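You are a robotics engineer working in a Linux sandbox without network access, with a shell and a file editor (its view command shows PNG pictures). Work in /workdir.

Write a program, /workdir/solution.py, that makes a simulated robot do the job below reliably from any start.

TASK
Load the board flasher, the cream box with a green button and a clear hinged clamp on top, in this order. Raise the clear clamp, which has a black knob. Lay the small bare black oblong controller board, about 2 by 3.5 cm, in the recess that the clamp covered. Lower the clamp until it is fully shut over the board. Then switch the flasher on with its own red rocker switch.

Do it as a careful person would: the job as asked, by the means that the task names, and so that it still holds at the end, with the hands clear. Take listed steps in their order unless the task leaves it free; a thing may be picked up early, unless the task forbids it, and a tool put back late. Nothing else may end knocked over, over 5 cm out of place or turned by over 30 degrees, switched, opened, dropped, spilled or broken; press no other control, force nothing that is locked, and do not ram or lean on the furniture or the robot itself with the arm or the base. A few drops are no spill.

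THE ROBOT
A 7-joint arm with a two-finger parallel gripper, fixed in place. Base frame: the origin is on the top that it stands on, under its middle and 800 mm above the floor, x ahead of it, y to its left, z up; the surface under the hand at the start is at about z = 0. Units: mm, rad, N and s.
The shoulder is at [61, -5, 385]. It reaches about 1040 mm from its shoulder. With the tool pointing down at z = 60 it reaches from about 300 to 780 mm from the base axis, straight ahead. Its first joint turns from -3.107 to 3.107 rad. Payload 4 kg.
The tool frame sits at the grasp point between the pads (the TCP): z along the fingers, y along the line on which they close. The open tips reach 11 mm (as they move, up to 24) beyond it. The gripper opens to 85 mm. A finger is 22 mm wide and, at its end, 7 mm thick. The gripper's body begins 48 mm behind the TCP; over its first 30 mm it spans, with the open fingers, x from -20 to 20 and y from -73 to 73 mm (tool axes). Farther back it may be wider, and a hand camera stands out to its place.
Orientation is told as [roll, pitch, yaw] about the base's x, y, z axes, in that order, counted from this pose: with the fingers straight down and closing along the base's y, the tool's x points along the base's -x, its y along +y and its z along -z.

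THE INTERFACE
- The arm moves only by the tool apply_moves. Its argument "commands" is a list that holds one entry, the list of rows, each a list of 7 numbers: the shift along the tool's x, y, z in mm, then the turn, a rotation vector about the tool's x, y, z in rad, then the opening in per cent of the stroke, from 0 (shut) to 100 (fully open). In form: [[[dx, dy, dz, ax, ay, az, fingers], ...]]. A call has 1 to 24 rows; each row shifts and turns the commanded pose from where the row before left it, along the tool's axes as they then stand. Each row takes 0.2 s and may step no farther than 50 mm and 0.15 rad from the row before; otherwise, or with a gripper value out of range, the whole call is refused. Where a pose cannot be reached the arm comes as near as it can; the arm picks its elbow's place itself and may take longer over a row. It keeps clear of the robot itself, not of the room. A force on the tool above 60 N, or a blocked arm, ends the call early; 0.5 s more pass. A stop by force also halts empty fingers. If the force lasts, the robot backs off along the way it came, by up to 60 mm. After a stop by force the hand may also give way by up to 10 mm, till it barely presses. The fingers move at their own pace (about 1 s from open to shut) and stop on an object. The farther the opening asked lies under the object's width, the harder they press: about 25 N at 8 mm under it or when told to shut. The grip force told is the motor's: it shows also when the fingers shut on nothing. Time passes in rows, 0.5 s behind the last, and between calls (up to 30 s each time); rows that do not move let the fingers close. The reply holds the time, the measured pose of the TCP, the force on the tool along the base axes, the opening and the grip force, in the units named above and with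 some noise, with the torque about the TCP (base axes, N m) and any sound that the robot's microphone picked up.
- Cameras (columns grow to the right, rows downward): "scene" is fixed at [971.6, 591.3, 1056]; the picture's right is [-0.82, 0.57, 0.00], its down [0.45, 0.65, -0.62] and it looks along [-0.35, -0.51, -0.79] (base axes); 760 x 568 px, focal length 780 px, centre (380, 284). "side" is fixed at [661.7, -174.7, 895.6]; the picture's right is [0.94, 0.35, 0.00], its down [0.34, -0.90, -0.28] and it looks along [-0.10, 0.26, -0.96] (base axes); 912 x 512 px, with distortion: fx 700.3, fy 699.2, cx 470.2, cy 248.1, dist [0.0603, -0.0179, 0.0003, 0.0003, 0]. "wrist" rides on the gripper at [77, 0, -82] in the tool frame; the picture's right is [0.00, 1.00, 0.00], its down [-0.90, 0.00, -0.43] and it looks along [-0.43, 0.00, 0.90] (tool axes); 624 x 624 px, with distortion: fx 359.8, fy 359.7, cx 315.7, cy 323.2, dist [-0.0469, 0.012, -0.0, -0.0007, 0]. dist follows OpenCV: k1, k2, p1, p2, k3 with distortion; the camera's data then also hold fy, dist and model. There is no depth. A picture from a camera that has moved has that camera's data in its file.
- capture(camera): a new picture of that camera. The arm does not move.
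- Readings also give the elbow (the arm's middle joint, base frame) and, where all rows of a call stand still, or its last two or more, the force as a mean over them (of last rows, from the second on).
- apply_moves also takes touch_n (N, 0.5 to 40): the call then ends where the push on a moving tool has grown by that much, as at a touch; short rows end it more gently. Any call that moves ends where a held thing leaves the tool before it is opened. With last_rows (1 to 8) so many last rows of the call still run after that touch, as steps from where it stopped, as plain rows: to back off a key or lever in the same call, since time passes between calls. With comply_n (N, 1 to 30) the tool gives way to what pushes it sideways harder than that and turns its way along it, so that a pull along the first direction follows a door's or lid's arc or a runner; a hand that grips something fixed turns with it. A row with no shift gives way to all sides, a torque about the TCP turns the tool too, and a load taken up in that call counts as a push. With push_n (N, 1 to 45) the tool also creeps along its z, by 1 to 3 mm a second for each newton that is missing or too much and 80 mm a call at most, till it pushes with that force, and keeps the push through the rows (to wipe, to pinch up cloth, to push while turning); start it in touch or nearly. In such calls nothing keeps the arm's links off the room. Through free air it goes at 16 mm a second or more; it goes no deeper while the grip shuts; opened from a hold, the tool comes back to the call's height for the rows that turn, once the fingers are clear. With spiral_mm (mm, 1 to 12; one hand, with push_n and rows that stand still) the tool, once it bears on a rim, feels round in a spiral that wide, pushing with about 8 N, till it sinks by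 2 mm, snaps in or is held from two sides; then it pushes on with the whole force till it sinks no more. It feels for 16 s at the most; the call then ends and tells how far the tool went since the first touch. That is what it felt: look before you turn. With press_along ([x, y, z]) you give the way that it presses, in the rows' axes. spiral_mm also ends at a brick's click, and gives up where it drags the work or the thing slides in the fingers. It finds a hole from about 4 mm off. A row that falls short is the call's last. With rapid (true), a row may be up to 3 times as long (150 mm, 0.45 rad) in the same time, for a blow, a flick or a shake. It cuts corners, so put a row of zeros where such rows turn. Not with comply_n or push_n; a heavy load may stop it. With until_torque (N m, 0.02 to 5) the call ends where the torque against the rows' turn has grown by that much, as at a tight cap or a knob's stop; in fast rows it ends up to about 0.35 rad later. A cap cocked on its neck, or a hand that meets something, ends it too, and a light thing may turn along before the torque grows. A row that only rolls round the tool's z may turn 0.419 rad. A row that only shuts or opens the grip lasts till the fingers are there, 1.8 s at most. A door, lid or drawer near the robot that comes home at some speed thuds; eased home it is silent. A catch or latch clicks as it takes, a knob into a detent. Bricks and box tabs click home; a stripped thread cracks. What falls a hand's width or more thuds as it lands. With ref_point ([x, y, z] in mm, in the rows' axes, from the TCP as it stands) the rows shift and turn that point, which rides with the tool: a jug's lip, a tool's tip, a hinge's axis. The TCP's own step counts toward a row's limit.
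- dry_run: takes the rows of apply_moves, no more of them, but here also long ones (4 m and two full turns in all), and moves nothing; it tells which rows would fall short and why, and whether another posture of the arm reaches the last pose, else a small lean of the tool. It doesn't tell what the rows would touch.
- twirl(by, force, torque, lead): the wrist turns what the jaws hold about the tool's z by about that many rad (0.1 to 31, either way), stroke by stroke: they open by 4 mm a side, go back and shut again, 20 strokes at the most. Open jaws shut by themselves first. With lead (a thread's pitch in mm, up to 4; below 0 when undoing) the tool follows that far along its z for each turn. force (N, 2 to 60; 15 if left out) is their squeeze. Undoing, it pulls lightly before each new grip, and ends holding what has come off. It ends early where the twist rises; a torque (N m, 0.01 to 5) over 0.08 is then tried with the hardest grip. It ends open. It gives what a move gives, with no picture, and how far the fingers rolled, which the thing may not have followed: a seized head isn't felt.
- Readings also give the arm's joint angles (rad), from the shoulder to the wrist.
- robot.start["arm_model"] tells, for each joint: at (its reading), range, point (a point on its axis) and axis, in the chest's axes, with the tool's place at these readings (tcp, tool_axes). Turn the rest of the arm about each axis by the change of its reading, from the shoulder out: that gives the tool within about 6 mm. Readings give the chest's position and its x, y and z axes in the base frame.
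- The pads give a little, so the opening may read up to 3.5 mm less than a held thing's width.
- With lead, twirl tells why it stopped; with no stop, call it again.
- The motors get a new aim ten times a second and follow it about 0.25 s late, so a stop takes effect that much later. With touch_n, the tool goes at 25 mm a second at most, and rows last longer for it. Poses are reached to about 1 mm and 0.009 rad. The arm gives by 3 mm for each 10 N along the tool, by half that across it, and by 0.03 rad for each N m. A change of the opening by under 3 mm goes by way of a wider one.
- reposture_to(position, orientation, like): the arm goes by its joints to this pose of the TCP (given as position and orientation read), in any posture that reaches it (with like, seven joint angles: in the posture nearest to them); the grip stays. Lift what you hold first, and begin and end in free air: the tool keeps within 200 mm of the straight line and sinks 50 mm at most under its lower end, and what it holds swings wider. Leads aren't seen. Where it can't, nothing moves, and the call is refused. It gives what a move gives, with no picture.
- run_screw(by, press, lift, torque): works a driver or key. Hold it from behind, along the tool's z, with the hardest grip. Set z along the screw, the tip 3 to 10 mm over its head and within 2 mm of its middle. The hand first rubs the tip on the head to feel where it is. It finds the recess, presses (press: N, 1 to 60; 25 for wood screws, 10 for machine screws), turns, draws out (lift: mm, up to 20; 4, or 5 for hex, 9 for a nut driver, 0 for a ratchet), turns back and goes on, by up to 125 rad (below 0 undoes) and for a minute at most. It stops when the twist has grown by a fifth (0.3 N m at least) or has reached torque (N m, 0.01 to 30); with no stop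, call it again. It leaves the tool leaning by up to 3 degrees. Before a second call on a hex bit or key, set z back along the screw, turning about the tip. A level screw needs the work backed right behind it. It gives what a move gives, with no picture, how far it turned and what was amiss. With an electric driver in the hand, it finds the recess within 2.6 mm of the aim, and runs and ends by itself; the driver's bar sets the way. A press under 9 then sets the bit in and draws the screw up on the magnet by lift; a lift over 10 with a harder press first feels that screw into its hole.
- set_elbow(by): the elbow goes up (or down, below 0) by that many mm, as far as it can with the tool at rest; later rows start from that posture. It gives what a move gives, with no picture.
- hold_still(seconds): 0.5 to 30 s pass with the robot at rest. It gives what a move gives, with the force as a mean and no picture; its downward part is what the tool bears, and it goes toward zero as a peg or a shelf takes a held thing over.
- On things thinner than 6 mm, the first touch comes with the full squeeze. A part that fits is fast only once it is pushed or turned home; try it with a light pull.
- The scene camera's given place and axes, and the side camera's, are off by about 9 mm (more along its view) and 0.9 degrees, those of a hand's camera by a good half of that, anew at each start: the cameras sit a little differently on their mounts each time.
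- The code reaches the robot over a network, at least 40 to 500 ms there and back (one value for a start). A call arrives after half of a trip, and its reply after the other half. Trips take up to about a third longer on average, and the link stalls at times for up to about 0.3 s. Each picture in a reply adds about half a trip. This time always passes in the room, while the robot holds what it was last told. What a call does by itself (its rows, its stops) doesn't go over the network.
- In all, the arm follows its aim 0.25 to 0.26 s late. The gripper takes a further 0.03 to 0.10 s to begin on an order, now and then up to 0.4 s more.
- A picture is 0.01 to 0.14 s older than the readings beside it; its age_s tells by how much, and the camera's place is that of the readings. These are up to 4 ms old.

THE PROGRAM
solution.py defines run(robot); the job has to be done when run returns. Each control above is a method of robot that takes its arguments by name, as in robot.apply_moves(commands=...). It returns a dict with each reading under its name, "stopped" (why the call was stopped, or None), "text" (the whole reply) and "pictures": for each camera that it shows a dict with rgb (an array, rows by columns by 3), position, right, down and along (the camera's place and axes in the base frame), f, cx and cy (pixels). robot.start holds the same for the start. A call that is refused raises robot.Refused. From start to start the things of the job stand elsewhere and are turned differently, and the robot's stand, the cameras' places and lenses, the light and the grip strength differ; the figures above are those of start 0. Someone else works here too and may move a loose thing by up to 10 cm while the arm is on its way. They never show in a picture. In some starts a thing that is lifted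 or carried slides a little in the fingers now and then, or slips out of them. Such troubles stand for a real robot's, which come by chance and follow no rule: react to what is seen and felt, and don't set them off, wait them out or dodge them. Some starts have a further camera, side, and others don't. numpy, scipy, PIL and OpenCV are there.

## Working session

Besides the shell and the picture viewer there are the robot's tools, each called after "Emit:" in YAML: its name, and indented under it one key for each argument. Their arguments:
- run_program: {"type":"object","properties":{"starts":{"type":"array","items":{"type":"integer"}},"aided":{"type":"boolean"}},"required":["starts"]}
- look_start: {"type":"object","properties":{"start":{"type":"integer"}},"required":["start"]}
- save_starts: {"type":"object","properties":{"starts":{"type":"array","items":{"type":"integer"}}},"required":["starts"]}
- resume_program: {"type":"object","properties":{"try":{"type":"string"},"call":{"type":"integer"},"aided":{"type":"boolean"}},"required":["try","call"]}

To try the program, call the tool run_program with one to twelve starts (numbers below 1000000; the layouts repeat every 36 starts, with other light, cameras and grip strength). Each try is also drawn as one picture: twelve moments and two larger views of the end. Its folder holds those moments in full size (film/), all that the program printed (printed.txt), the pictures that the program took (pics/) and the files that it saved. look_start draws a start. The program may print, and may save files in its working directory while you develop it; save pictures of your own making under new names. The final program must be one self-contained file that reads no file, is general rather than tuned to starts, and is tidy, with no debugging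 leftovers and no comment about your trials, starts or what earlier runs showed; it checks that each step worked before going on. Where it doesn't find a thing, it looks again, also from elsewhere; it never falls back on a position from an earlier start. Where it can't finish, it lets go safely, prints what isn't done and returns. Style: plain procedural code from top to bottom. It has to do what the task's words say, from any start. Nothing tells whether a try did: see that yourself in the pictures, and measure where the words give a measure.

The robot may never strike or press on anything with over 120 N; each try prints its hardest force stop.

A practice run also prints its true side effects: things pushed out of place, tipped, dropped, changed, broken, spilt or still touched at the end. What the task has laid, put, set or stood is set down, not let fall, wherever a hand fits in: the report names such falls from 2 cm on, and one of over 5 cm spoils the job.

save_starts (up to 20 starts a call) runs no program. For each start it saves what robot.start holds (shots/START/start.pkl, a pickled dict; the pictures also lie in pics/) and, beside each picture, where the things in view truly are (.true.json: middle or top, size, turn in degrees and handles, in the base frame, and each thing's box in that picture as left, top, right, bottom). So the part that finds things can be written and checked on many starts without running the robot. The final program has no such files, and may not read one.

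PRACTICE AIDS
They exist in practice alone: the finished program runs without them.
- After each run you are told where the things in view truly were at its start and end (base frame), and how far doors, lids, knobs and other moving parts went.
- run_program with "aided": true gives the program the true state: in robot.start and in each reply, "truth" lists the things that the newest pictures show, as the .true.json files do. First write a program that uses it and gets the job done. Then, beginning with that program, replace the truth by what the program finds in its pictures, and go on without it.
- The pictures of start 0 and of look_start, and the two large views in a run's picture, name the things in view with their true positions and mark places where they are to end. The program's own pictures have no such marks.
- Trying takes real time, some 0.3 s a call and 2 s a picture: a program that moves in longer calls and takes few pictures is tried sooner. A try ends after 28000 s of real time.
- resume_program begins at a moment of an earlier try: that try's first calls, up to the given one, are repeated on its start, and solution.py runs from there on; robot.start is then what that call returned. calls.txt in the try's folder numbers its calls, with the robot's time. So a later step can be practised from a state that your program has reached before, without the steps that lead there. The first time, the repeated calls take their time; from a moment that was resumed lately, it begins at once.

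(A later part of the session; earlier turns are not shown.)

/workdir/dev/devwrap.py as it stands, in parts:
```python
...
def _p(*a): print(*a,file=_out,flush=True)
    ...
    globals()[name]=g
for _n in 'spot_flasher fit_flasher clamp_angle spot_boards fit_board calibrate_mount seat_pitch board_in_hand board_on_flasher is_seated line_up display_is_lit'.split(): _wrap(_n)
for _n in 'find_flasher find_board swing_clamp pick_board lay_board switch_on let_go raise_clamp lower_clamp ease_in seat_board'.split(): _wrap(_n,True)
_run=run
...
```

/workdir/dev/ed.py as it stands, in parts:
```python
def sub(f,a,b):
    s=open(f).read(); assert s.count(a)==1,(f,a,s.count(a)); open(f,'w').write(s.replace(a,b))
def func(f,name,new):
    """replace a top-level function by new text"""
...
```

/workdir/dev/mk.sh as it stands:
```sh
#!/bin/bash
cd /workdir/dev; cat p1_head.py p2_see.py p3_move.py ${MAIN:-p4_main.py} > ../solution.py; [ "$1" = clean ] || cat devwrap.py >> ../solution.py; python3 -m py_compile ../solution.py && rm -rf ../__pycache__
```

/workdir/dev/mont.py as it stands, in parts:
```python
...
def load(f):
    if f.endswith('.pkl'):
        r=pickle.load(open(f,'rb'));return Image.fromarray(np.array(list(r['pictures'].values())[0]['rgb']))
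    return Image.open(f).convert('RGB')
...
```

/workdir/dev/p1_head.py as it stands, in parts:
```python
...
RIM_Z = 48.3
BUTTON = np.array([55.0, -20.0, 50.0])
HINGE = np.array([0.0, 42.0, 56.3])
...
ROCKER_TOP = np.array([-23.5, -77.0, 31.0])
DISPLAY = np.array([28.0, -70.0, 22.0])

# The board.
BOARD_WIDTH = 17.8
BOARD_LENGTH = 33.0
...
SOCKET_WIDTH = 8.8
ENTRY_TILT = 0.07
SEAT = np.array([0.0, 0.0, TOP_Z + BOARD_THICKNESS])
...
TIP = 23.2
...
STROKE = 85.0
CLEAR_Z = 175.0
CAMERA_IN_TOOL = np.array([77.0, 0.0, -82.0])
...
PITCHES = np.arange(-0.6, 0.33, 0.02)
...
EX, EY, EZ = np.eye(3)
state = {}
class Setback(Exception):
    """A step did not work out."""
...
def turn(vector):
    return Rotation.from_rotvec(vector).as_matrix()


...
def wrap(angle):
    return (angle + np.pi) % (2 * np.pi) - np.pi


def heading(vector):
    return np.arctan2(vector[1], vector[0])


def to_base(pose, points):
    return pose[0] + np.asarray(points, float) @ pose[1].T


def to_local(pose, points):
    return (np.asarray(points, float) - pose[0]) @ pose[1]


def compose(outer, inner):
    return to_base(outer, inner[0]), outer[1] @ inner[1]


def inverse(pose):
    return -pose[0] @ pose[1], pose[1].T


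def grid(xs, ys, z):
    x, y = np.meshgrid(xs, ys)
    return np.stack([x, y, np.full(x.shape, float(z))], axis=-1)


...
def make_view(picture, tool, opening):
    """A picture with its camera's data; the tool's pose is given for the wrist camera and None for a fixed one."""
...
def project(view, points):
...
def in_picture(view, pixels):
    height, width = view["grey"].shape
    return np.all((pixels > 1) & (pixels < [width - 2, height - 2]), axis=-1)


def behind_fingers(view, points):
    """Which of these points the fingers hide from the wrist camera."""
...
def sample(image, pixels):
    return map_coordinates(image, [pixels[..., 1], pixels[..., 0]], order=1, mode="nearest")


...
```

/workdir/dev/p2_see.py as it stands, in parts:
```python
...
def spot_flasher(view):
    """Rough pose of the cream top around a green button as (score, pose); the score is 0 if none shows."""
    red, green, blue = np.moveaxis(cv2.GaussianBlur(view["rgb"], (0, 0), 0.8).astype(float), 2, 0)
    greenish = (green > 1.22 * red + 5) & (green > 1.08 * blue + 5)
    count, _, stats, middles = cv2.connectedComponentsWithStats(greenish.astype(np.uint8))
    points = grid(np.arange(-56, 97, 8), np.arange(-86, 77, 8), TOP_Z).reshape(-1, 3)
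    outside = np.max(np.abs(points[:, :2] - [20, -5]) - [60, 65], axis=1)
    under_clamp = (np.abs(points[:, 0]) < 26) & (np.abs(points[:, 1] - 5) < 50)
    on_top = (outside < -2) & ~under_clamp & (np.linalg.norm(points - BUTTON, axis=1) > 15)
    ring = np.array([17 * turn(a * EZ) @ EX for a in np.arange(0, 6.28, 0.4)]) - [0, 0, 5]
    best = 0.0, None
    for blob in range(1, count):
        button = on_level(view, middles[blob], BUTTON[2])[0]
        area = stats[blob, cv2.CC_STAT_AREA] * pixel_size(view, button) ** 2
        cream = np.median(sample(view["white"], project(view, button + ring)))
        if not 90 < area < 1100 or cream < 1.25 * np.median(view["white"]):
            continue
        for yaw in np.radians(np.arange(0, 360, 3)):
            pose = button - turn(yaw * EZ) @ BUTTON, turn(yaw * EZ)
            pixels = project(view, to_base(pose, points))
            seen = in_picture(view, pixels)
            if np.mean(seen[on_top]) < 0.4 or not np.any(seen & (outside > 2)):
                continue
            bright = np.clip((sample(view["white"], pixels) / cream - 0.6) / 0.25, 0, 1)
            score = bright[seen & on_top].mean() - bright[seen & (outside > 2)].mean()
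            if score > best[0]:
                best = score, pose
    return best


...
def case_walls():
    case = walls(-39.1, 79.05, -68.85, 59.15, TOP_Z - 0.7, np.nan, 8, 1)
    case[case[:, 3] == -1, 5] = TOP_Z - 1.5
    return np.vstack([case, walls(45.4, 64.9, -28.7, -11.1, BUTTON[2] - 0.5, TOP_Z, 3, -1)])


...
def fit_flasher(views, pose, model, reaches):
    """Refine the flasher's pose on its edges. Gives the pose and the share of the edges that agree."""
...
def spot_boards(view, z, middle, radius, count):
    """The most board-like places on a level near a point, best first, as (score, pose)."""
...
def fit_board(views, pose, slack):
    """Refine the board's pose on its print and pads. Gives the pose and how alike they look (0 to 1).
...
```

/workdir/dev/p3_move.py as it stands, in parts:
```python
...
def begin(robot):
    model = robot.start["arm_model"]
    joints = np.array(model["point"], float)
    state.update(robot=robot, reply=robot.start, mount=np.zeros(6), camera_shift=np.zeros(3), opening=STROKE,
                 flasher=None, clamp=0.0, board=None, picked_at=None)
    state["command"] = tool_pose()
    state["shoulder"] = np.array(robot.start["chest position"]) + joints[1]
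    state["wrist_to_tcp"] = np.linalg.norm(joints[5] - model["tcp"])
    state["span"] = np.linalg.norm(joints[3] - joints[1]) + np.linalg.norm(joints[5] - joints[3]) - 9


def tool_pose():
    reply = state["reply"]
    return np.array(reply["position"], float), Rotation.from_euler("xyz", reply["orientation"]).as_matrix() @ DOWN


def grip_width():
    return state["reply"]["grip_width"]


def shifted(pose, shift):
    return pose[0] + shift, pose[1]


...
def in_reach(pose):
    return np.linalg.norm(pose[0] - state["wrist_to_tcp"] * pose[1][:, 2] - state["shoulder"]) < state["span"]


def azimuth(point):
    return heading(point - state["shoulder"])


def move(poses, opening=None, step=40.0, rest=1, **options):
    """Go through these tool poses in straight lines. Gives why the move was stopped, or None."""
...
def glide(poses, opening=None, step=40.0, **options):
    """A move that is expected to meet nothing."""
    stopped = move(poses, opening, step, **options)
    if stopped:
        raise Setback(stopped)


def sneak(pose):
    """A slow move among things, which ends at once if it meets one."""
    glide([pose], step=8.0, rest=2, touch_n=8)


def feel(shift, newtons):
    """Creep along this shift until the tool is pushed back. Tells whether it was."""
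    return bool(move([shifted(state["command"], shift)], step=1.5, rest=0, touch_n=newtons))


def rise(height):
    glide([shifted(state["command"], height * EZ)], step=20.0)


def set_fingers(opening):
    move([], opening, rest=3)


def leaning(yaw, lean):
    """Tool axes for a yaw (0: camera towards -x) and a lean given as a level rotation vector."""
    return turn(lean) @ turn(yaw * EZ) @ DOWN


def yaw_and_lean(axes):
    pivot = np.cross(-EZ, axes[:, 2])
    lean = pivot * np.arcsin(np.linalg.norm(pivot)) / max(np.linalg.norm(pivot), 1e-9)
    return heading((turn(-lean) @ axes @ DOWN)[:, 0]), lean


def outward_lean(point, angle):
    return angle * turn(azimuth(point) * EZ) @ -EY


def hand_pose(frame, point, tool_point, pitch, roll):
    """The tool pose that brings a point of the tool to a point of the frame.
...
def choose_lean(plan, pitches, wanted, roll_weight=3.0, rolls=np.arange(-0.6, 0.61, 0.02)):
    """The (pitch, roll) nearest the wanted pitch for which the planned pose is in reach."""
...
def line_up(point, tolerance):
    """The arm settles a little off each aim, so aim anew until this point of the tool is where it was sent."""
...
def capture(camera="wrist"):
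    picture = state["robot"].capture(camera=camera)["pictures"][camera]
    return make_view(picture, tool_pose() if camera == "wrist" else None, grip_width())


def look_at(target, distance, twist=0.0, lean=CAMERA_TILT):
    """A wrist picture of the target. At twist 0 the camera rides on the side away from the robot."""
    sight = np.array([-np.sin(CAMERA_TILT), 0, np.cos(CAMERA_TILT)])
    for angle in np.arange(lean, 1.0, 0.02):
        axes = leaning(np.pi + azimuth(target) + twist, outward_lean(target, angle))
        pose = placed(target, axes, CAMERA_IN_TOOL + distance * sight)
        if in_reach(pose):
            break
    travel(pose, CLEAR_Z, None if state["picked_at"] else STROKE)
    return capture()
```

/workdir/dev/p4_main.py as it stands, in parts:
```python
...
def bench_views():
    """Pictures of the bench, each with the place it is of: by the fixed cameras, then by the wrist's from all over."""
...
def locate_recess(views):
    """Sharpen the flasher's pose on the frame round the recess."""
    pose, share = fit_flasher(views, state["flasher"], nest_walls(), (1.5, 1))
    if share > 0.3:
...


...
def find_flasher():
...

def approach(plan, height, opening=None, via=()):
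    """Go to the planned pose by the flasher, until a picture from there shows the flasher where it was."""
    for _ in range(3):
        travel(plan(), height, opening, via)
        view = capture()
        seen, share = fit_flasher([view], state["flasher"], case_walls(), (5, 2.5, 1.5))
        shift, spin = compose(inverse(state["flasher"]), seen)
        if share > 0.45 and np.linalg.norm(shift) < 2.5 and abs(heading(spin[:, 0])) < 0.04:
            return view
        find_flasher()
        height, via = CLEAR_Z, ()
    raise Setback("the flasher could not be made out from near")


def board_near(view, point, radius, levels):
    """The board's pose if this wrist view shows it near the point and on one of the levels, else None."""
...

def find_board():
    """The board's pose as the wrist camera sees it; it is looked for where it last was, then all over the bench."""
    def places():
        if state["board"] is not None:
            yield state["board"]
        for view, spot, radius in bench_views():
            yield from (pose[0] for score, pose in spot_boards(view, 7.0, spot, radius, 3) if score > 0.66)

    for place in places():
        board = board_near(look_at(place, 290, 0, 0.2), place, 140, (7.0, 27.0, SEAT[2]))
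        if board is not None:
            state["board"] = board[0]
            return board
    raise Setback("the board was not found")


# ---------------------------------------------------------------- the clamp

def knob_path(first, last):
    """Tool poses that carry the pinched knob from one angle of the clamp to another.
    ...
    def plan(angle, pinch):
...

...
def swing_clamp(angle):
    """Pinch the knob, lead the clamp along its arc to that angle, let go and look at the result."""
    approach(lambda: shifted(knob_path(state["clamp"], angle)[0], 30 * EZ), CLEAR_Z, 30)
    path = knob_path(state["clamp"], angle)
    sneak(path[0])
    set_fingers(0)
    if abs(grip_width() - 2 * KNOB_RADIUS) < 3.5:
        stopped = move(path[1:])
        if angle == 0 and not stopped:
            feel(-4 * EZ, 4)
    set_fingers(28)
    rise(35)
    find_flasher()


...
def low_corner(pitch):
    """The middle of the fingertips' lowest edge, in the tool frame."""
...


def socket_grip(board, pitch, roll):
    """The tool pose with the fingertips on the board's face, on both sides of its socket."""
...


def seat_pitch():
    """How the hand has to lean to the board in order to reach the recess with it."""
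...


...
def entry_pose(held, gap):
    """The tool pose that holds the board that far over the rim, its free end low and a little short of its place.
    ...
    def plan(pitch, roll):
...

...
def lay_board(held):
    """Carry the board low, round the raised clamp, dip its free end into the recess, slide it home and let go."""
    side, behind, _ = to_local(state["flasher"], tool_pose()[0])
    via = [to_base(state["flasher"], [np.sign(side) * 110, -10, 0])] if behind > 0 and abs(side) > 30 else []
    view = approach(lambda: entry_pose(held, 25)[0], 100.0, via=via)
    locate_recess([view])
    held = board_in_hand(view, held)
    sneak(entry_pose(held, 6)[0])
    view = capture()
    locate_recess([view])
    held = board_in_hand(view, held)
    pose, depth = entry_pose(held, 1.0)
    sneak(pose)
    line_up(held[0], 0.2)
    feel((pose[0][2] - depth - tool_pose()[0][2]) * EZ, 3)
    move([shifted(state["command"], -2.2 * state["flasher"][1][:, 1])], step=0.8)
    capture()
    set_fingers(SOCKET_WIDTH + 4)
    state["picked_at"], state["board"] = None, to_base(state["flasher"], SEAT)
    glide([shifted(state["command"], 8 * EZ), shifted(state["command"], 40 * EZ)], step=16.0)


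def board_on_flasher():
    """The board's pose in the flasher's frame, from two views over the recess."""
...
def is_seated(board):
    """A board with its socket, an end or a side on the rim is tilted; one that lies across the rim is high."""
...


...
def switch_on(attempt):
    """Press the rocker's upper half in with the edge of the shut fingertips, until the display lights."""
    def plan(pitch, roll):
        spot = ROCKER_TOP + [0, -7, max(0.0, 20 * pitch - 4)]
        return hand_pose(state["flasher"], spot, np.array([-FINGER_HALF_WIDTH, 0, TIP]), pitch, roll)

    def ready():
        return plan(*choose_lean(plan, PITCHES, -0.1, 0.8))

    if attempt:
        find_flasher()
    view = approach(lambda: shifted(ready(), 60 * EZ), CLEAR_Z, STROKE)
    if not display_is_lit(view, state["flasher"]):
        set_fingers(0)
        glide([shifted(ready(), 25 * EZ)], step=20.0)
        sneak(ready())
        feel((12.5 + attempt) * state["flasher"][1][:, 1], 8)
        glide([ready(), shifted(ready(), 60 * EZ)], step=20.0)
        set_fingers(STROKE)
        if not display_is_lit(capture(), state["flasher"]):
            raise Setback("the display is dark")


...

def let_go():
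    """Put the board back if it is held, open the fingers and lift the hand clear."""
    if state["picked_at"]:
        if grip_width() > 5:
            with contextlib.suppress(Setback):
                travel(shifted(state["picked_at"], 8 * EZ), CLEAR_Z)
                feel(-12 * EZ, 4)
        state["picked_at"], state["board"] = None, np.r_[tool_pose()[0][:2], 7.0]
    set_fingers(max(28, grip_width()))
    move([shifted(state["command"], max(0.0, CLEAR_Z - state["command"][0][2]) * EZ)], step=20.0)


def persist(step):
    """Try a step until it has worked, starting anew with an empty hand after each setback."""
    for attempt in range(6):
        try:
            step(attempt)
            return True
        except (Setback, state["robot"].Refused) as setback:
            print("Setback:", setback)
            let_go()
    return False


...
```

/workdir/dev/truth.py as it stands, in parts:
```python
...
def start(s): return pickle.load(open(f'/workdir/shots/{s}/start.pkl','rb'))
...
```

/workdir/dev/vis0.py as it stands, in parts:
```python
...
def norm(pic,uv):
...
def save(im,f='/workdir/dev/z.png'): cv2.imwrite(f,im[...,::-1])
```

View /workdir/start0/pics/000_scene.png

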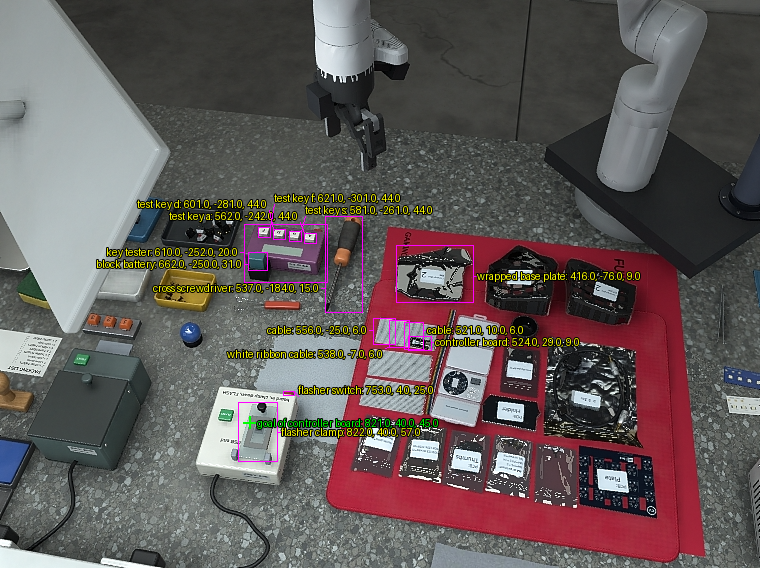

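```bash
cd /workdir/dev && cat ed.py sm.sh pr2.sh pr.sh lib2.py t18.py; ls ../runs; ls ../shots | wc -l; python3 -c "
import json;d=json.load(open('../shots/0/pics/000_scene.true.json'));print(json.dumps(d)[:6000])" 2>/dev/null || ls ../shots/0 ../shots/0/pics
```

```text
def sub(f,a,b):
    s=open(f).read(); assert s.count(a)==1,(f,a,s.count(a)); open(f,'w').write(s.replace(a,b))
def func(f,name,new):
    """replace a top-level function by new text"""
    import re
    s=open(f).read();a=s.index(f'def {name}(');m=re.search(r'\n\n\n(?=\S)',s[a:])
    b=a+m.start()+1 if m else len(s)
    if new: s=s[:a]+new.strip('\n')+'\n'+s[b:]
    else: s=s[:a]+s[b+2:]
    open(f,'w').write(s)
#!/bin/bash
# summary of runs: sm.sh 013
for d in /workdir/runs/$1_*; do echo "== $(basename $d)"; grep -h "^!! \(raise\|seat\|lower\|switch\)\|board_on_flasher\|is_seated\|display_is\|left the tool;.*measured one$" $d/log.txt | grep -v "^!! \(lay\|pick\)" | sed 's/ q\[[^]]*\]//; s/; the commanded.*//; s/  */ /g' | cut -c1-150; grep -h "capture.*'board'" $d/log.txt | tail -1 | sed 's/  */ /g'; done
#!/bin/bash
# terse log: pr2.sh run from to width
./pr.sh $1 400 | sed -n "/${2:-.}/,/${3:-zzzz}/p" | sed "s/('clamp', [0-9.-]*) //; s/('nest.*//; s/('switch.*//" | grep -v "spot_boards\|= line_up\|spot_flasher" | cut -c1-${4:-130}
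#!/bin/bash
sed -e 's/ q\[[^]]*\]//' -e 's/; the commanded pose.*//' -e "s/('switch', -*12.0)//" -e "s/stopped in row [0-9]*: the force on the tool changed.*/TOUCH/" -e "s/  */ /g" /workdir/runs/$1/log.txt | cut -c1-${2:-200}
exec(open('/workdir/dev/p1_head.py').read()+open('/workdir/dev/p2_see.py').read()+open('/workdir/dev/p3_move.py').read())
import json,glob,pickle,time,sys
from PIL import Image
np.set_printoptions(precision=2,suppress=True,linewidth=160)
def show(po): return f"{np.round(po[0],2)} rpy {np.round(Rotation.from_matrix(po[1]).as_euler('xyz',degrees=True),2)}"
def rdir(r): return f'/workdir/runs/{r}'
def PV(r,n,cam='wrist'):
    p=json.load(open(f'{rdir(r)}/pics/{n:03d}_{cam}.json'));p['rgb']=np.array(Image.open(f'{rdir(r)}/pics/{n:03d}_{cam}.png').convert('RGB'))
    return make_view(p,(0,0) if cam=='wrist' else None,85)
def LOG(r):
    log,m=pickle.load(open(rdir(r)+'/log.pkl','rb'));state['mount']=m;state['camera_shift']=SNAP(r)[max(SNAP(r))]['camera_shift'] if int(r[:3])>9 else np.zeros(3);return log
def TP(log,n):
    state['reply']=[l[3] for l in log if l[0]<=n and 'position' in l[3]][-1];return tool_pose()
def CAPS(r):
    """[(call number, view, tool pose)] of all captures"""
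    log=LOG(r);fs=sorted(f for f in glob.glob(rdir(r)+'/pics/*.png') if '/000_' not in f)
    ns=[l[0] for l in log if l[1]=='capture'];assert len(ns)==len(fs),(len(ns),len(fs))
    R= {n:(f,PV(r,int(f.split('/')[-1].split('_')[0]),f.split('_')[-1][:-4]),TP(log,n) if n>2 else None) for n,f in zip(ns,fs)}
    for n,(f,v,t) in R.items():
        if v['tool'] is not None: v['tool']=t;TP(log,n);v['opening']=grip_width()
    return R
from mont import mont
def crop(v,pt,half=60,k=5,marks=()):
    c=project(v,np.array(pt,float)).round().astype(int)
    im=Image.fromarray(v['rgb']).crop((c[0]-half,c[1]-half,c[0]+half,c[1]+half)).resize((2*half*k,)*2,Image.BICUBIC)
    a=np.array(im)
    for pts,col in marks:
        px=((project(v,pts)-c+half+.5)*k-.5)*16
        cv2.polylines(a,[px.round().astype(np.int32)],True,col,1,cv2.LINE_AA,4)
    return Image.fromarray(a)
def rect(po,x0,x1,y0,y1,z): return to_base(po,[[x0,y0,z],[x1,y0,z],[x1,y1,z],[x0,y1,z]])
def P(p,r): return np.array(p,float),Rotation.from_euler('xyz',r,degrees=True).as_matrix()

@functools.cache
def SNAP(r): return pickle.load(open(rdir(r)+'/snap.pkl','rb'))
from lib2 import *
import re
ims=[];out=[]
for d in sorted(glob.glob('/workdir/runs/01[023]_*')):
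    r=d.split('/')[-1];C=CAPS(r);log=LOG(r);txt=open(rdir(r)+'/log.txt').read();k=0
    for n,(f,v,t) in C.items():
        if v['tool'] is None or v['opening']<11: continue
        m=re.search(rf'#{n} capture.*?\n(?: = spot.*\n){{1,3}} = fit_board \(\[(.*?)\] rpy \[(.*?)\]',txt)
        tr=[x for x in [l for l in log if l[0]==n][0][3]['truth'] if x['name']=='controller board']
        if not m or not tr: continue
        b=P(np.array(m[1].split(),float),np.array(m[2].split(),float))
        if abs(b[0][2]-tr[0]['centre'][2])>6: continue
        g=lambda xs,ys,z:sample(v['grey'],project(v,to_base(b,grid(xs,ys,z))))
        so=np.median(g(np.arange(-3,3.1,.5),np.arange(11,16.1,.5),3));bl=np.median(g(np.array([-5.5,-5,-4.5,4.5,5,5.5]),np.arange(-5,1,.5),0));wh=np.median(g(np.arange(-3,3.1,.5),np.arange(-11,-7,.5),0))
        out.append((tr[0]['tilt']>90,round((so-bl)/(wh-bl),2),int(so),int(bl),int(wh),r,n))
        if tr[0]['tilt']>90 and k<2: ims.append(crop(v,b[0],int(25/pixel_size(v,b[0])),8));k+=1
out.sort()
up=[o for o in out if not o[0]];print(len(up),up[:8]);print([o for o in out if o[0]])
for o in up[:3]:
    C=CAPS(o[5]);v=C[o[6]][1];tr=[x for x in [l for l in LOG(o[5]) if l[0]==o[6]][0][3]['truth'] if x['name']=='controller board'][0]
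    ims.append(crop(v,tr['centre'],int(25/pixel_size(v,np.array(tr['centre']))),8))
mont(ims,4,300,'z.png')
003_start26
004_start21
005_start24
006_start24
007_start26
008_start0
009_start0
010_start25
010_start3
010_start30
010_start5
011_start2
012_start25
012_start3
012_start30
012_start5
013_start1
013_start11
013_start17
013_start25
013_start30
013_start4
36
{"time_s": 0.0, "things": [{"name": "flasher clamp", "centre": [822.0, 40.0, 57.0], "handles": [[801.0, 18.0, 71.0]], "moves": "turns", "axis": [-0.73, 0.69, 0.0], "pivot": [850.0, 70.0, 56.0], "now": -0.0, "shut_open": [0.0, 105.0], "box": [238, 402, 277, 461]}, {"name": "controller board", "centre": [524.0, 29.0, 9.0], "size": [18.0, 34.0, 5.0], "yaw": 39.0, "tilt": 0, "foot_top_z": [7.0, 11.0], "box": [408, 336, 431, 350]}, {"name": "flasher nest", "top": [821.0, 40.0, 45.0], "size": [19.0, 34.0], "yaw": -43.0}, {"name": "flasher switch", "centre": [753.0, 4.0, 25.0], "handles": [[750.0, 1.0, 24.0]], "moves": "turns", "axis": [-0.73, 0.69, 0.0], "pivot": [754.0, 4.0, 25.0], "now": -12.0, "shut_open": [-12.0, 12.0], "box": [283, 391, 294, 395]}, {"name": "test key a", "centre": [562.0, -242.0, 44.0], "handles": [[562.0, -242.0, 48.0]], "moves": "slides", "axis": [0.0, 0.0, -1.0], "now": -0.0, "shut_open": [0.0, 4.0], "box": [304, 233, 316, 243]}, {"name": "test key s", "centre": [581.0, -261.0, 44.0], "handles": [[581.0, -261.0, 48.0]], "moves": "slides", "axis": [0.0, 0.0, -1.0], "now": -0.0, "shut_open": [0.0, 4.0], "box": [289, 231, 301, 241]}, {"name": "cross screwdriver", "centre": [537.0, -184.0, 15.0], "size": [204.0, 34.0, 31.0], "yaw": 43.0, "tilt": 0, "foot_top_z": [0.0, 31.0], "handles": [[496.0, -222.0, 15.0]], "box": [325, 216, 362, 312]}, {"name": "test key d", "centre": [601.0, -281.0, 44.0], "handles":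 [[601.0, -281.0, 48.0]], "moves": "slides", "axis": [0.0, 0.0, -1.0], "now": -0.0, "shut_open": [0.0, 4.0], "box": [273, 229, 285, 239]}, {"name": "key tester switch", "centre": [539.0, -256.0, 21.0], "handles": [[536.0, -259.0, 20.0]], "moves": "turns", "axis": [-0.71, 0.71, 0.0], "pivot": [539.0, -255.0, 21.0], "now": -12.0, "shut_open": [-12.0, 12.0]}, {"name": "key tester", "centre": [610.0, -252.0, 20.0], "size": [130.0, 101.0, 39.0], "yaw": -45.0, "tilt": 0, "foot_top_z": [0.0, 39.0], "box": [244, 224, 327, 282]}, {"name": "test key f", "centre": [621.0, -301.0, 44.0], "handles": [[621.0, -301.0, 48.0]], "moves": "slides", "axis": [0.0, 0.0, -1.0], "now": -0.0, "shut_open": [0.0, 4.0], "box": [258, 227, 270, 237]}, {"name": "block battery", "centre": [662.0, -250.0, 31.0], "size": [26.0, 18.0, 48.0], "yaw": -45.0, "tilt": 0, "foot_top_z": [7.0, 55.0], "box": [248, 252, 267, 270]}, {"name": "wrapped base plate", "centre": [416.0, -76.0, 9.0], "size": [131.0, 127.0, 11.0], "yaw": -45.0, "tilt": 3, "foot_top_z": [1.0, 18.0], "box": [396, 245, 473, 302]}, {"name": "cable", "centre": [556.0, -25.0, 6.0], "moves": "turns", "axis": [0.71, 0.7, 0.0], "pivot": [547.0, -16.0, 6.0], "now": 0.0, "shut_open": [-55.0, 55.0], "box": [373, 318, 395, 344]}, {"name": "white ribbon cable", "centre": [538.0, -7.0, 6.0], "size": [25.0, 50.0, 2.0], "yaw": -45.0, "tilt": 0, "foot_top_z": [5.0, 7.0], "box": [389, 320, 409, 347]}, {"name": "cable", "centre": [521.0, 10.0, 6.0], "moves": "turns", "axis": [0.71, 0.7, 0.0], "pivot": [530.0, 2.0, 6.0], "now": -0.0, "shut_open": [-55.0, 55.0], "box": [404, 322, 423, 349]}]}
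```

```bash
cd /workdir/dev && cat mont.py; cat > t19.py <<'E'
from lib2 import *
state['mount']=np.zeros(6);state['camera_shift']=np.zeros(3)
ims=[]
for s in range(0,36,2):
    st=pickle.load(open(f'../shots/{s}/start.pkl','rb'))
    v=make_view(st['pictures']['scene'],None,85)
    T={}
    for f in glob.glob(f'../shots/{s}/pics/*.true.json'):
        T.update({t['name']:t for t in json.load(open(f))['things']})
    if 'controller board' not in T or 'flasher nest' not in T: print(s,'missing');continue
    h=np.array(T['controller board']['centre']);f=np.array(T['flasher nest']['top'])
    d=(h-f)[:2];L=np.linalg.norm(d);a=heading(d)
    fr=(np.r_[f[:2],5],turn(a*EZ))
    g=to_base(fr,grid(np.arange(-80,520,1.5),np.arange(180,-180,-1.5),0))
    px=project(v,g).astype(np.float32)
    im=cv2.remap(v['rgb'],px[...,0],px[...,1],cv2.INTER_CUBIC)
    for r,c in((215,(255,255,0)),(L,(0,255,255))): cv2.circle(im,(int((r+80)/1.5),120),14,c,1)
    b=to_local(fr,[0,0,0]);b=b[:2]/np.linalg.norm(b[:2])
    cv2.line(im,(int(295/1.5),120),(int(295/1.5+b[0]*90),int(120-b[1]*90)),(255,255,0),1)
    cv2.putText(im,f'{s} L{L:.0f}',(3,14),0,.5,(255,255,0),1)
    ims.append(Image.fromarray(im))
W=Image.new('RGB',(400*4,240*5))
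for i,im in enumerate(ims): W.paste(im,(i%4*400,i//4*240))
W.save('z.png')
E
python3 t19.py
```

```text
import sys,pickle,numpy as np
from PIL import Image
def load(f):
    if f.endswith('.pkl'):
        r=pickle.load(open(f,'rb'));return Image.fromarray(np.array(list(r['pictures'].values())[0]['rgb']))
    return Image.open(f).convert('RGB')
def mont(ims,cols,w,out,h=None):
    h=h or w
    M=Image.new('RGB',(cols*w,((len(ims)+cols-1)//cols)*h))
    for i,im in enumerate(ims):
        k=min(w/im.width,h/im.height)
        M.paste(im.resize((int(im.width*k),int(im.height*k)),Image.LANCZOS),((i%cols)*w,(i//cols)*h))
    M.save(out)
if __name__=='__main__':
    mont([load(f) for f in sys.argv[3:]],int(sys.argv[1]),int(sys.argv[2]),'/workdir/dev/z.png')
```

View /workdir/dev/z.png

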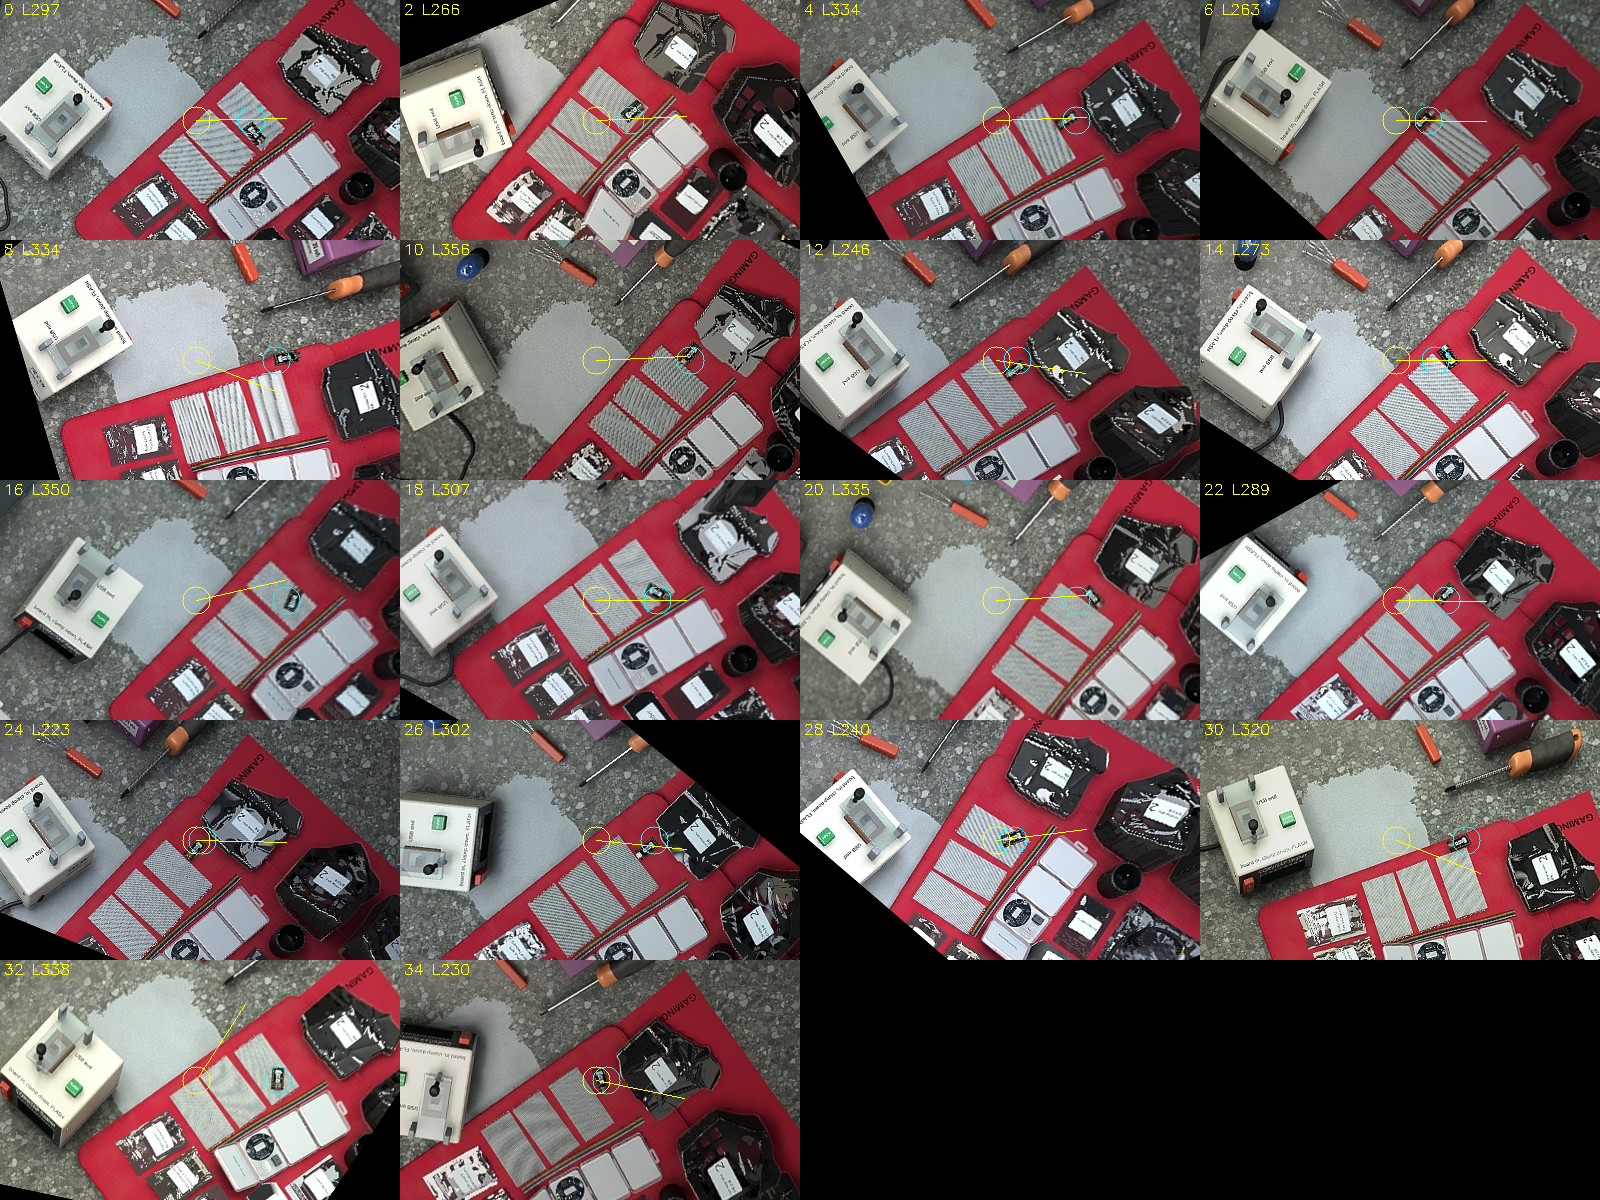

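```bash
cd /workdir/dev && mkdir -p v2 && cp p?_*.py v2/ && cat > e20.py <<'E'
from ed import *
f='p3_move.py'
sub(f,"flasher=None, clamp=0.0, board=None, picked_at=None)","flasher=None, clamp=0.0, board=None, home=None, picked_at=None, misses=0)")
func(f,'travel','''
def route(start, goal, low):
    """The corners of the way between two points. A low way to or from the recess keeps round the raised clamp."""
    if low:
        near, far = sorted(to_local(state["flasher"], [start, goal])[:, :2], key=np.linalg.norm)
        if np.linalg.norm(near) < 60 < np.linalg.norm(far) and far[1] > 0:
            return np.array([start, to_base(state["flasher"], [np.sign(far[0]) * 110, -10, 0]), goal])
    return np.array([start, goal])


def least_height(point, low):
    """How high the hand has to cross at that point: over everything, or just over the bench and the flasher's case."""
    if low:
        return np.interp(np.linalg.norm(to_local(state["flasher"], point)[:2] - CASE_MIDDLE[:2]), [140, 200], [100, 62])
    return CLEAR_Z


def travel(goal, opening=None, low=False):
    """Rise, cross to above the goal, turning the way the wrist allows, and go down to it."""
    start, start_axes = state["command"]
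    (start_yaw, start_lean), (goal_yaw, goal_lean) = yaw_and_lean(start_axes), yaw_and_lean(goal[1])
    joints = state["reply"]["joint angles"]
    wound = joints[6] + joints[4] * np.cos(joints[5])
    start_twist = wound + wrap(start_yaw - np.pi - azimuth(start) - wound)
    goal_twist = wrap(goal_yaw - np.pi - azimuth(goal[0]))
    corners = route(start, goal[0], low)
    along = np.r_[0, np.cumsum(np.linalg.norm(np.diff(corners[:, :2], axis=0), axis=1) + 1e-6)]
    count = int(max(1, np.ceil(abs(goal_twist - start_twist) / 0.115), np.ceil(along[-1] / 35)))
    poses = []
    for share in np.linspace(0, 1, count + 1):
        position = np.array([np.interp(share * along[-1], along, values) for values in corners.T])
        position[2] = max(position[2], least_height(position, low))
        yaw = np.pi + azimuth(position) + start_twist + share * (goal_twist - start_twist)
        lean = start_lean + share * (goal_lean - start_lean)
        for extra in np.arange(0, 0.6, 0.02):
            pose = position, leaning(yaw, lean + outward_lean(position, extra))
            if in_reach(pose):
                break
        poses.append(pose)
    glide(poses + [goal], opening, rest=2)
    line_up(TIP * EZ, 1.1)
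''')
sub(f,'travel(pose, CLEAR_Z, None if state["picked_at"] else STROKE)','travel(pose, None if state["picked_at"] else STROKE)')
sub(f,'''def route(''','''def clear_of_flasher(pose, opening):
    """Whether the fingers and the camera keep off the case, the green button and the raised clamp in this pose."""
    spread = np.linspace(-1, 1, 5)
    layers = [grid(x * spread, (opening / 2 + y) * spread, z) for x, y, z in ((11, 9, TIP), (12, 18, -10), (20, 32, -48))]
    hand = np.reshape(layers + [CAMERA_IN_TOOL + grid(24 * spread, 26 * spread, 10)], (-1, 3))
    x, y, z = to_local(state["flasher"], to_base(pose, hand)).T
    return not any(np.any((x0 < x) & (x < x1) & (y0 < y) & (y < y1) & (z < top)) for x0, x1, y0, y1, top in KEEP_OFF)


def route(''')

f='p1_head.py'
sub(f,"BUTTON = np.array","CASE_MIDDLE = np.array([20.0, -5.0, 0.0])\nBUTTON = np.array")
sub(f,"DISPLAY = np.array([28.0, -70.0, 22.0])\n","""DISPLAY = np.array([28.0, -70.0, 22.0])
KEEP_OFF = [(-42, 82, -72, 62, 39), (-36, -11, -80, -70, 39), (43, 67, -31, -9, 56), (-30, 30, 52, 90, 140)]
""")

f='p2_see.py'
sub(f,"points[:, :2] - [20, -5])","points[:, :2] - CASE_MIDDLE[:2])")
s=open(f).read()
s+='''

def shows_socket(view, board):
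    """Face up, the board shows its grey socket; face down it is black there."""
    def shade(xs, ys, z):
        return np.median(sample(view["grey"], project(view, to_base(board, grid(xs, ys, z)))))

    socket = shade(np.arange(-3, 3.1, 0.5), np.arange(11, 16.1, 0.5), 3)
    black = shade([-5.5, -5, -4.5, 4.5, 5, 5.5], np.arange(-5, 1, 0.5), 0)
    white = shade(np.arange(-3, 3.1, 0.5), np.arange(-11, -7, 0.5), 0)
    return socket - black > 0.12 * (white - black)


def plainest(view, spots):
    """The spot with the fewest edges round it in this wrist view."""
    shade = np.log(view["rgb"].astype(float) + 20)
    edges = sum(gaussian_filter(shade, (2, 2, 0), order=order) ** 2 for order in ((1, 0, 0), (0, 1, 0))).sum(axis=2)
    square = grid(np.arange(-34, 35, 2), np.arange(-34, 35, 2), 0).reshape(-1, 3)
    disc = square[np.linalg.norm(square, axis=1) < 35]

    def roughness(spot):
        pixels = project(view, spot + disc)
        unseen = behind_fingers(view, spot + disc) | ~in_picture(view, pixels)
        return np.mean(np.where(unseen, 0.01, sample(edges, pixels)))

    return min(spots, key=roughness)
'''
open(f,'w').write(s)

f='p4_main.py'
func(f,'approach','''
def approach(plan, opening=None, low=False):
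    """Go to the planned pose by the flasher, until a picture from there shows the flasher where it was."""
    for attempt in range(3):
        travel(plan(), opening, low and attempt == 0)
        view = capture()
        seen, share = fit_flasher([view], state["flasher"], case_walls(), (5, 2.5, 1.5))
        shift, spin = compose(inverse(state["flasher"]), seen)
        if share > 0.45 and np.linalg.norm(shift) < 2.5 and abs(heading(spin[:, 0])) < 0.04:
            return view
        find_flasher()
    raise Setback("the flasher could not be made out from near")
''')
func(f,'find_board','''
def find_board():
    """The board's pose and whether it lies face up. It is looked for where it last was, then all over the bench."""
    def places():
        if state["board"] is not None:
            yield state["board"]
        for view, spot, radius in bench_views():
            yield from (pose[0] for score, pose in spot_boards(view, 7.0, spot, radius, 3) if score > 0.66)

    for place in places():
        view = look_at(place, 290, 0, 0.2)
        board = board_near(view, place, 140, (7.0, 27.0, SEAT[2]))
        if board is not None:
            state["board"] = board[0]
            if state["home"] is None:
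                state["home"] = board[0]
            return board, shows_socket(view, board)
    raise Setback("the board was not found")
''')
sub(f,"[0], 30 * EZ), CLEAR_Z, 30)","[0], 30 * EZ), 30)")
sub(f,"60 * EZ), CLEAR_Z, STROKE)","60 * EZ), STROKE)")
func(f,'board_in_hand','''
def check_grip(width):
    if abs(grip_width() - width) > 2.5:
        raise Setback("the board is not in the fingers")


def board_in_hand(view, gripped):
    """The held board's pose in the tool frame, starting from how it was gripped."""
    check_grip(SOCKET_WIDTH)
    board, likeness = fit_board([view], compose(view["tool"], gripped), (0.05, 0.015))
    if likeness < 0.5:
        raise Setback("the board sits askew in the fingers")
    return compose(inverse(view["tool"]), board)


def take(pose, width):
    """Feel down to the surface in that pose, shut the fingers on the board and lift it."""
    state["misses"] += 1
    sneak(shifted(pose, 8 * EZ))
    line_up(TIP * EZ, 0.7)
    if not feel(-17 * EZ, 3):
        raise Setback("the fingers did not find the board")
    state["picked_at"] = tool_pose()
    set_fingers(0)
    rise(25)
    check_grip(width)
    state["misses"] = 0


def release():
    set_fingers(grip_width() + 6)
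    state["picked_at"], state["board"] = None, to_base(tool_pose(), TIP * EZ)
    glide([shifted(state["command"], 8 * EZ), shifted(state["command"], 40 * EZ)], step=16.0)


def set_down(pose):
    """Carry the board to that pose of the tool and let go once it bears on something."""
    travel(shifted(pose, 12 * EZ), low=True)
    feel(-24 * EZ, 2.5)
    release()
''')
func(f,'pick_board','''
def pick_board(board, lean):
    """Take the board by its socket. Gives its pose in the tool frame."""
    travel(shifted(socket_grip(board, *lean), 35 * EZ), SOCKET_WIDTH + 5)
    believed, board = board, board_near(capture(), board[0], 50, [board[0][2]])
    if board is None or np.linalg.norm(board[0] - believed[0]) > 12:
        raise Setback("the board is no longer where it was")
    take(socket_grip(board, *lean), SOCKET_WIDTH)
    lying = compose(inverse(state["picked_at"]), board)
    gap = to_local(lying, low_corner(lean[0]))[2] - 0.45
    gripped = (lying[0] + gap * lying[1][:, 2]) * [1, 0, 1], lying[1]
    board_in_hand(capture(), gripped)
    return gripped
''')
func(f,'lay_board','''
def lay_board(gripped):
    """Carry the board to the recess, dip its free end in, slide it home and let go."""
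    view = approach(lambda: entry_pose(gripped, 25)[0], low=True)
    locate_recess([view])
    sneak(entry_pose(board_in_hand(view, gripped), 6)[0])
    view = capture()
    locate_recess([view])
    held = board_in_hand(view, gripped)
    pose, depth = entry_pose(held, 1.0)
    sneak(pose)
    line_up(held[0], 0.2)
    feel((pose[0][2] - depth - tool_pose()[0][2]) * EZ, 3)
    move([shifted(state["command"], -2.2 * state["flasher"][1][:, 1])], step=0.8)
    release()
''')
sub(f,"def release():\n    set_fingers(grip_width() + 6)","def release(gap):\n    set_fingers(grip_width() + gap)")
sub(f,"    feel(-24 * EZ, 2.5)\n    release()","    feel(-24 * EZ, 2.5)\n    release(10)")
sub(f,"step=0.8)\n    release()","step=0.8)\n    release(5)")
func(f,'seat_board','''
def footprint(board):
    """The board's frame laid level on what it lies on."""
    return board[0] - 2.5 * EZ, turn(heading(board[1][:, 0]) * EZ)


def edge_grips(board):
    """The ways to take the board by its sides or ends, as (tool pose, width); each leaves one corner free."""
    grips = []
    for quarter in range(4):
        width, offset = (BOARD_LENGTH + 1, 0) if quarter % 2 else (BOARD_WIDTH, -4)
        frame = compose(footprint(board), (np.zeros(3), turn(quarter * np.pi / 2 * EZ)))
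        poses = (hand_pose(frame, offset * EY, low_corner(pitch), pitch, 0) for pitch in np.arange(0.15, 0.7, 0.05))
        pose = next((pose for pose in poses if in_reach(pose) and clear_of_flasher(pose, width + 7)), None)
        if pose is not None:
            grips.append((pose, width))
    return grips


def clear_spot():
    """A frame on a bare patch between the flasher and where the board first lay; its Y points away from the flasher."""
    middle = to_base(state["flasher"], CASE_MIDDLE)
    bearing = heading(state["home"] - middle)
    view = look_at(middle + 190 * turn(bearing * EZ) @ EX, 320, 0, 0.2)
    spot = plainest(view, [middle + distance * turn((bearing + aside) * EZ) @ EX + 3 * EZ
                           for distance in range(145, 250, 10) for aside in np.arange(-0.42, 0.43, 0.06)])
    return spot, turn((bearing - np.pi / 2) * EZ)


def shift_board(board, grip, width, socket_outward):
    """Take the board by its edges and set it down on a bare patch, with its socket from or to the flasher."""
    spot = compose(clear_spot(), (np.zeros(3), turn((0 if socket_outward else np.pi) * EZ)))
    travel(shifted(grip, 30 * EZ), width + 7)
    take(grip, width)
    set_down(compose(spot, compose(inverse(footprint(board)), grip)))


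def turn_over(board):
    """Take the board with a slanting hand, roll the hand half round and stand the board so that it tips onto its back."""
    position, axes = footprint(board)
    grip = hand_pose((position, axes), 11 * EY, low_corner(1.0), 1.0, 0)
    travel(shifted(grip, 30 * EZ), BOARD_WIDTH + 7)
    take(grip, BOARD_WIDTH)
    set_down(hand_pose((position, axes @ turn(np.pi * EZ)), [0, 10, 27], low_corner(1.0), -0.72, 0))


def seat_board(attempt):
    """Lay the board in the recess. One that lies face down, or with no room at its socket, is first moved.

    It is taken leaning as the hand will have to at the recess. After each miss the next kind of grip is tried.
    """
    board, face_up = find_board()
    lean = choose_lean(functools.partial(socket_grip, board), PITCHES + ENTRY_TILT, seat_pitch())
    direct = face_up and clear_of_flasher(socket_grip(board, *lean), SOCKET_WIDTH + 5)
    grips = ([None] if direct else []) + edge_grips(board)
    if not grips:
        raise Setback("the board lies where the fingers cannot take it")
    grip = grips[state["misses"] % len(grips)]
    if grip is not None:
        shift_board(board, *grip, socket_outward=not face_up or seat_pitch() > 0)
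        if not face_up:
            turn_over(find_board()[0])
        raise Setback("the board had to be moved first")
    lay_board(pick_board(board, lean))
    if not is_seated(board_on_flasher()):
        raise Setback("the board does not lie flat in the recess")
''')
func(f,'let_go','''
def let_go():
    """Put the board back if it is held, open the fingers and lift the hand clear."""
    if state["picked_at"] and grip_width() > 5:
        with contextlib.suppress(Setback):
            set_down(state["picked_at"])
    if state["picked_at"]:
        state["picked_at"], state["board"] = None, np.r_[tool_pose()[0][:2], 7.0]
    set_fingers(max(state["opening"], grip_width() + 5))
    move([shifted(state["command"], max(0.0, CLEAR_Z - state["command"][0][2]) * EZ)], step=20.0)
''')
sub(f,"for attempt in range(6):","for attempt in range(12):")
E
python3 e20.py && sed -i "s/is_seated line_up display_is_lit'/is_seated line_up display_is_lit shows_socket plainest'/; s/lower_clamp ease_in seat_board'/lower_clamp shift_board turn_over seat_board'/" devwrap.py && ./mk.sh && wc ../solution.py
```

```text
 1148  6300 51030 ../solution.py
```

```bash
cd /workdir/dev && cat > e21.py <<'E'
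from ed import *
sub('p3_move.py',"picked_at=None, misses=0)","picked_at=None, tried=[])")
sub('p1_head.py',"(-30, 30, 52, 90, 140)","(-30, 30, 56, 90, 140)")
f='p4_main.py'
sub(f,'    state["misses"] += 1\n','')
sub(f,'    state["misses"] = 0\n','    state["tried"].clear()\n')
sub(f,'''    grip = grips[state["misses"] % len(grips)]
''','''    misses = sum(np.linalg.norm(place - board[0]) < 8 for place in state["tried"])
    state["tried"].append(board[0])
    grip = grips[misses % len(grips)]
''')
E
python3 e21.py
cat > mk.sh <<'E'
#!/bin/bash
cd /workdir/dev; cat p1_head.py p2_see.py p3_move.py p4_main.py $EXTRA > ../solution.py; [ "$1" = clean ] || cat devwrap.py >> ../solution.py; python3 -m py_compile ../solution.py && rm -rf ../__pycache__
E
cat > x5.py <<'E'


_raise_clamp_plain = raise_clamp
def raise_clamp(attempt):
    _raise_clamp_plain(attempt)
    if state.get("flipped"): return
    state["flipped"] = True
    board, up = find_board()
    grips = edge_grips(board)
    k = int(abs(board[0][0]) * 10) % len(grips)
    _p("grips", len(grips), k, grips[k][1])
    shift_board(board, *grips[k], True)
    turn_over(find_board()[0])
    capture("scene")
E
EXTRA=x5.py ./mk.sh; tail -3 ../solution.py | cut -c1-100
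```

```text
    try:_run(spy)
    finally:
        _p('mount',state.get('mount'),'cpu',_tm.process_time());_pk.dump((spy.log,state.get('mount')
```

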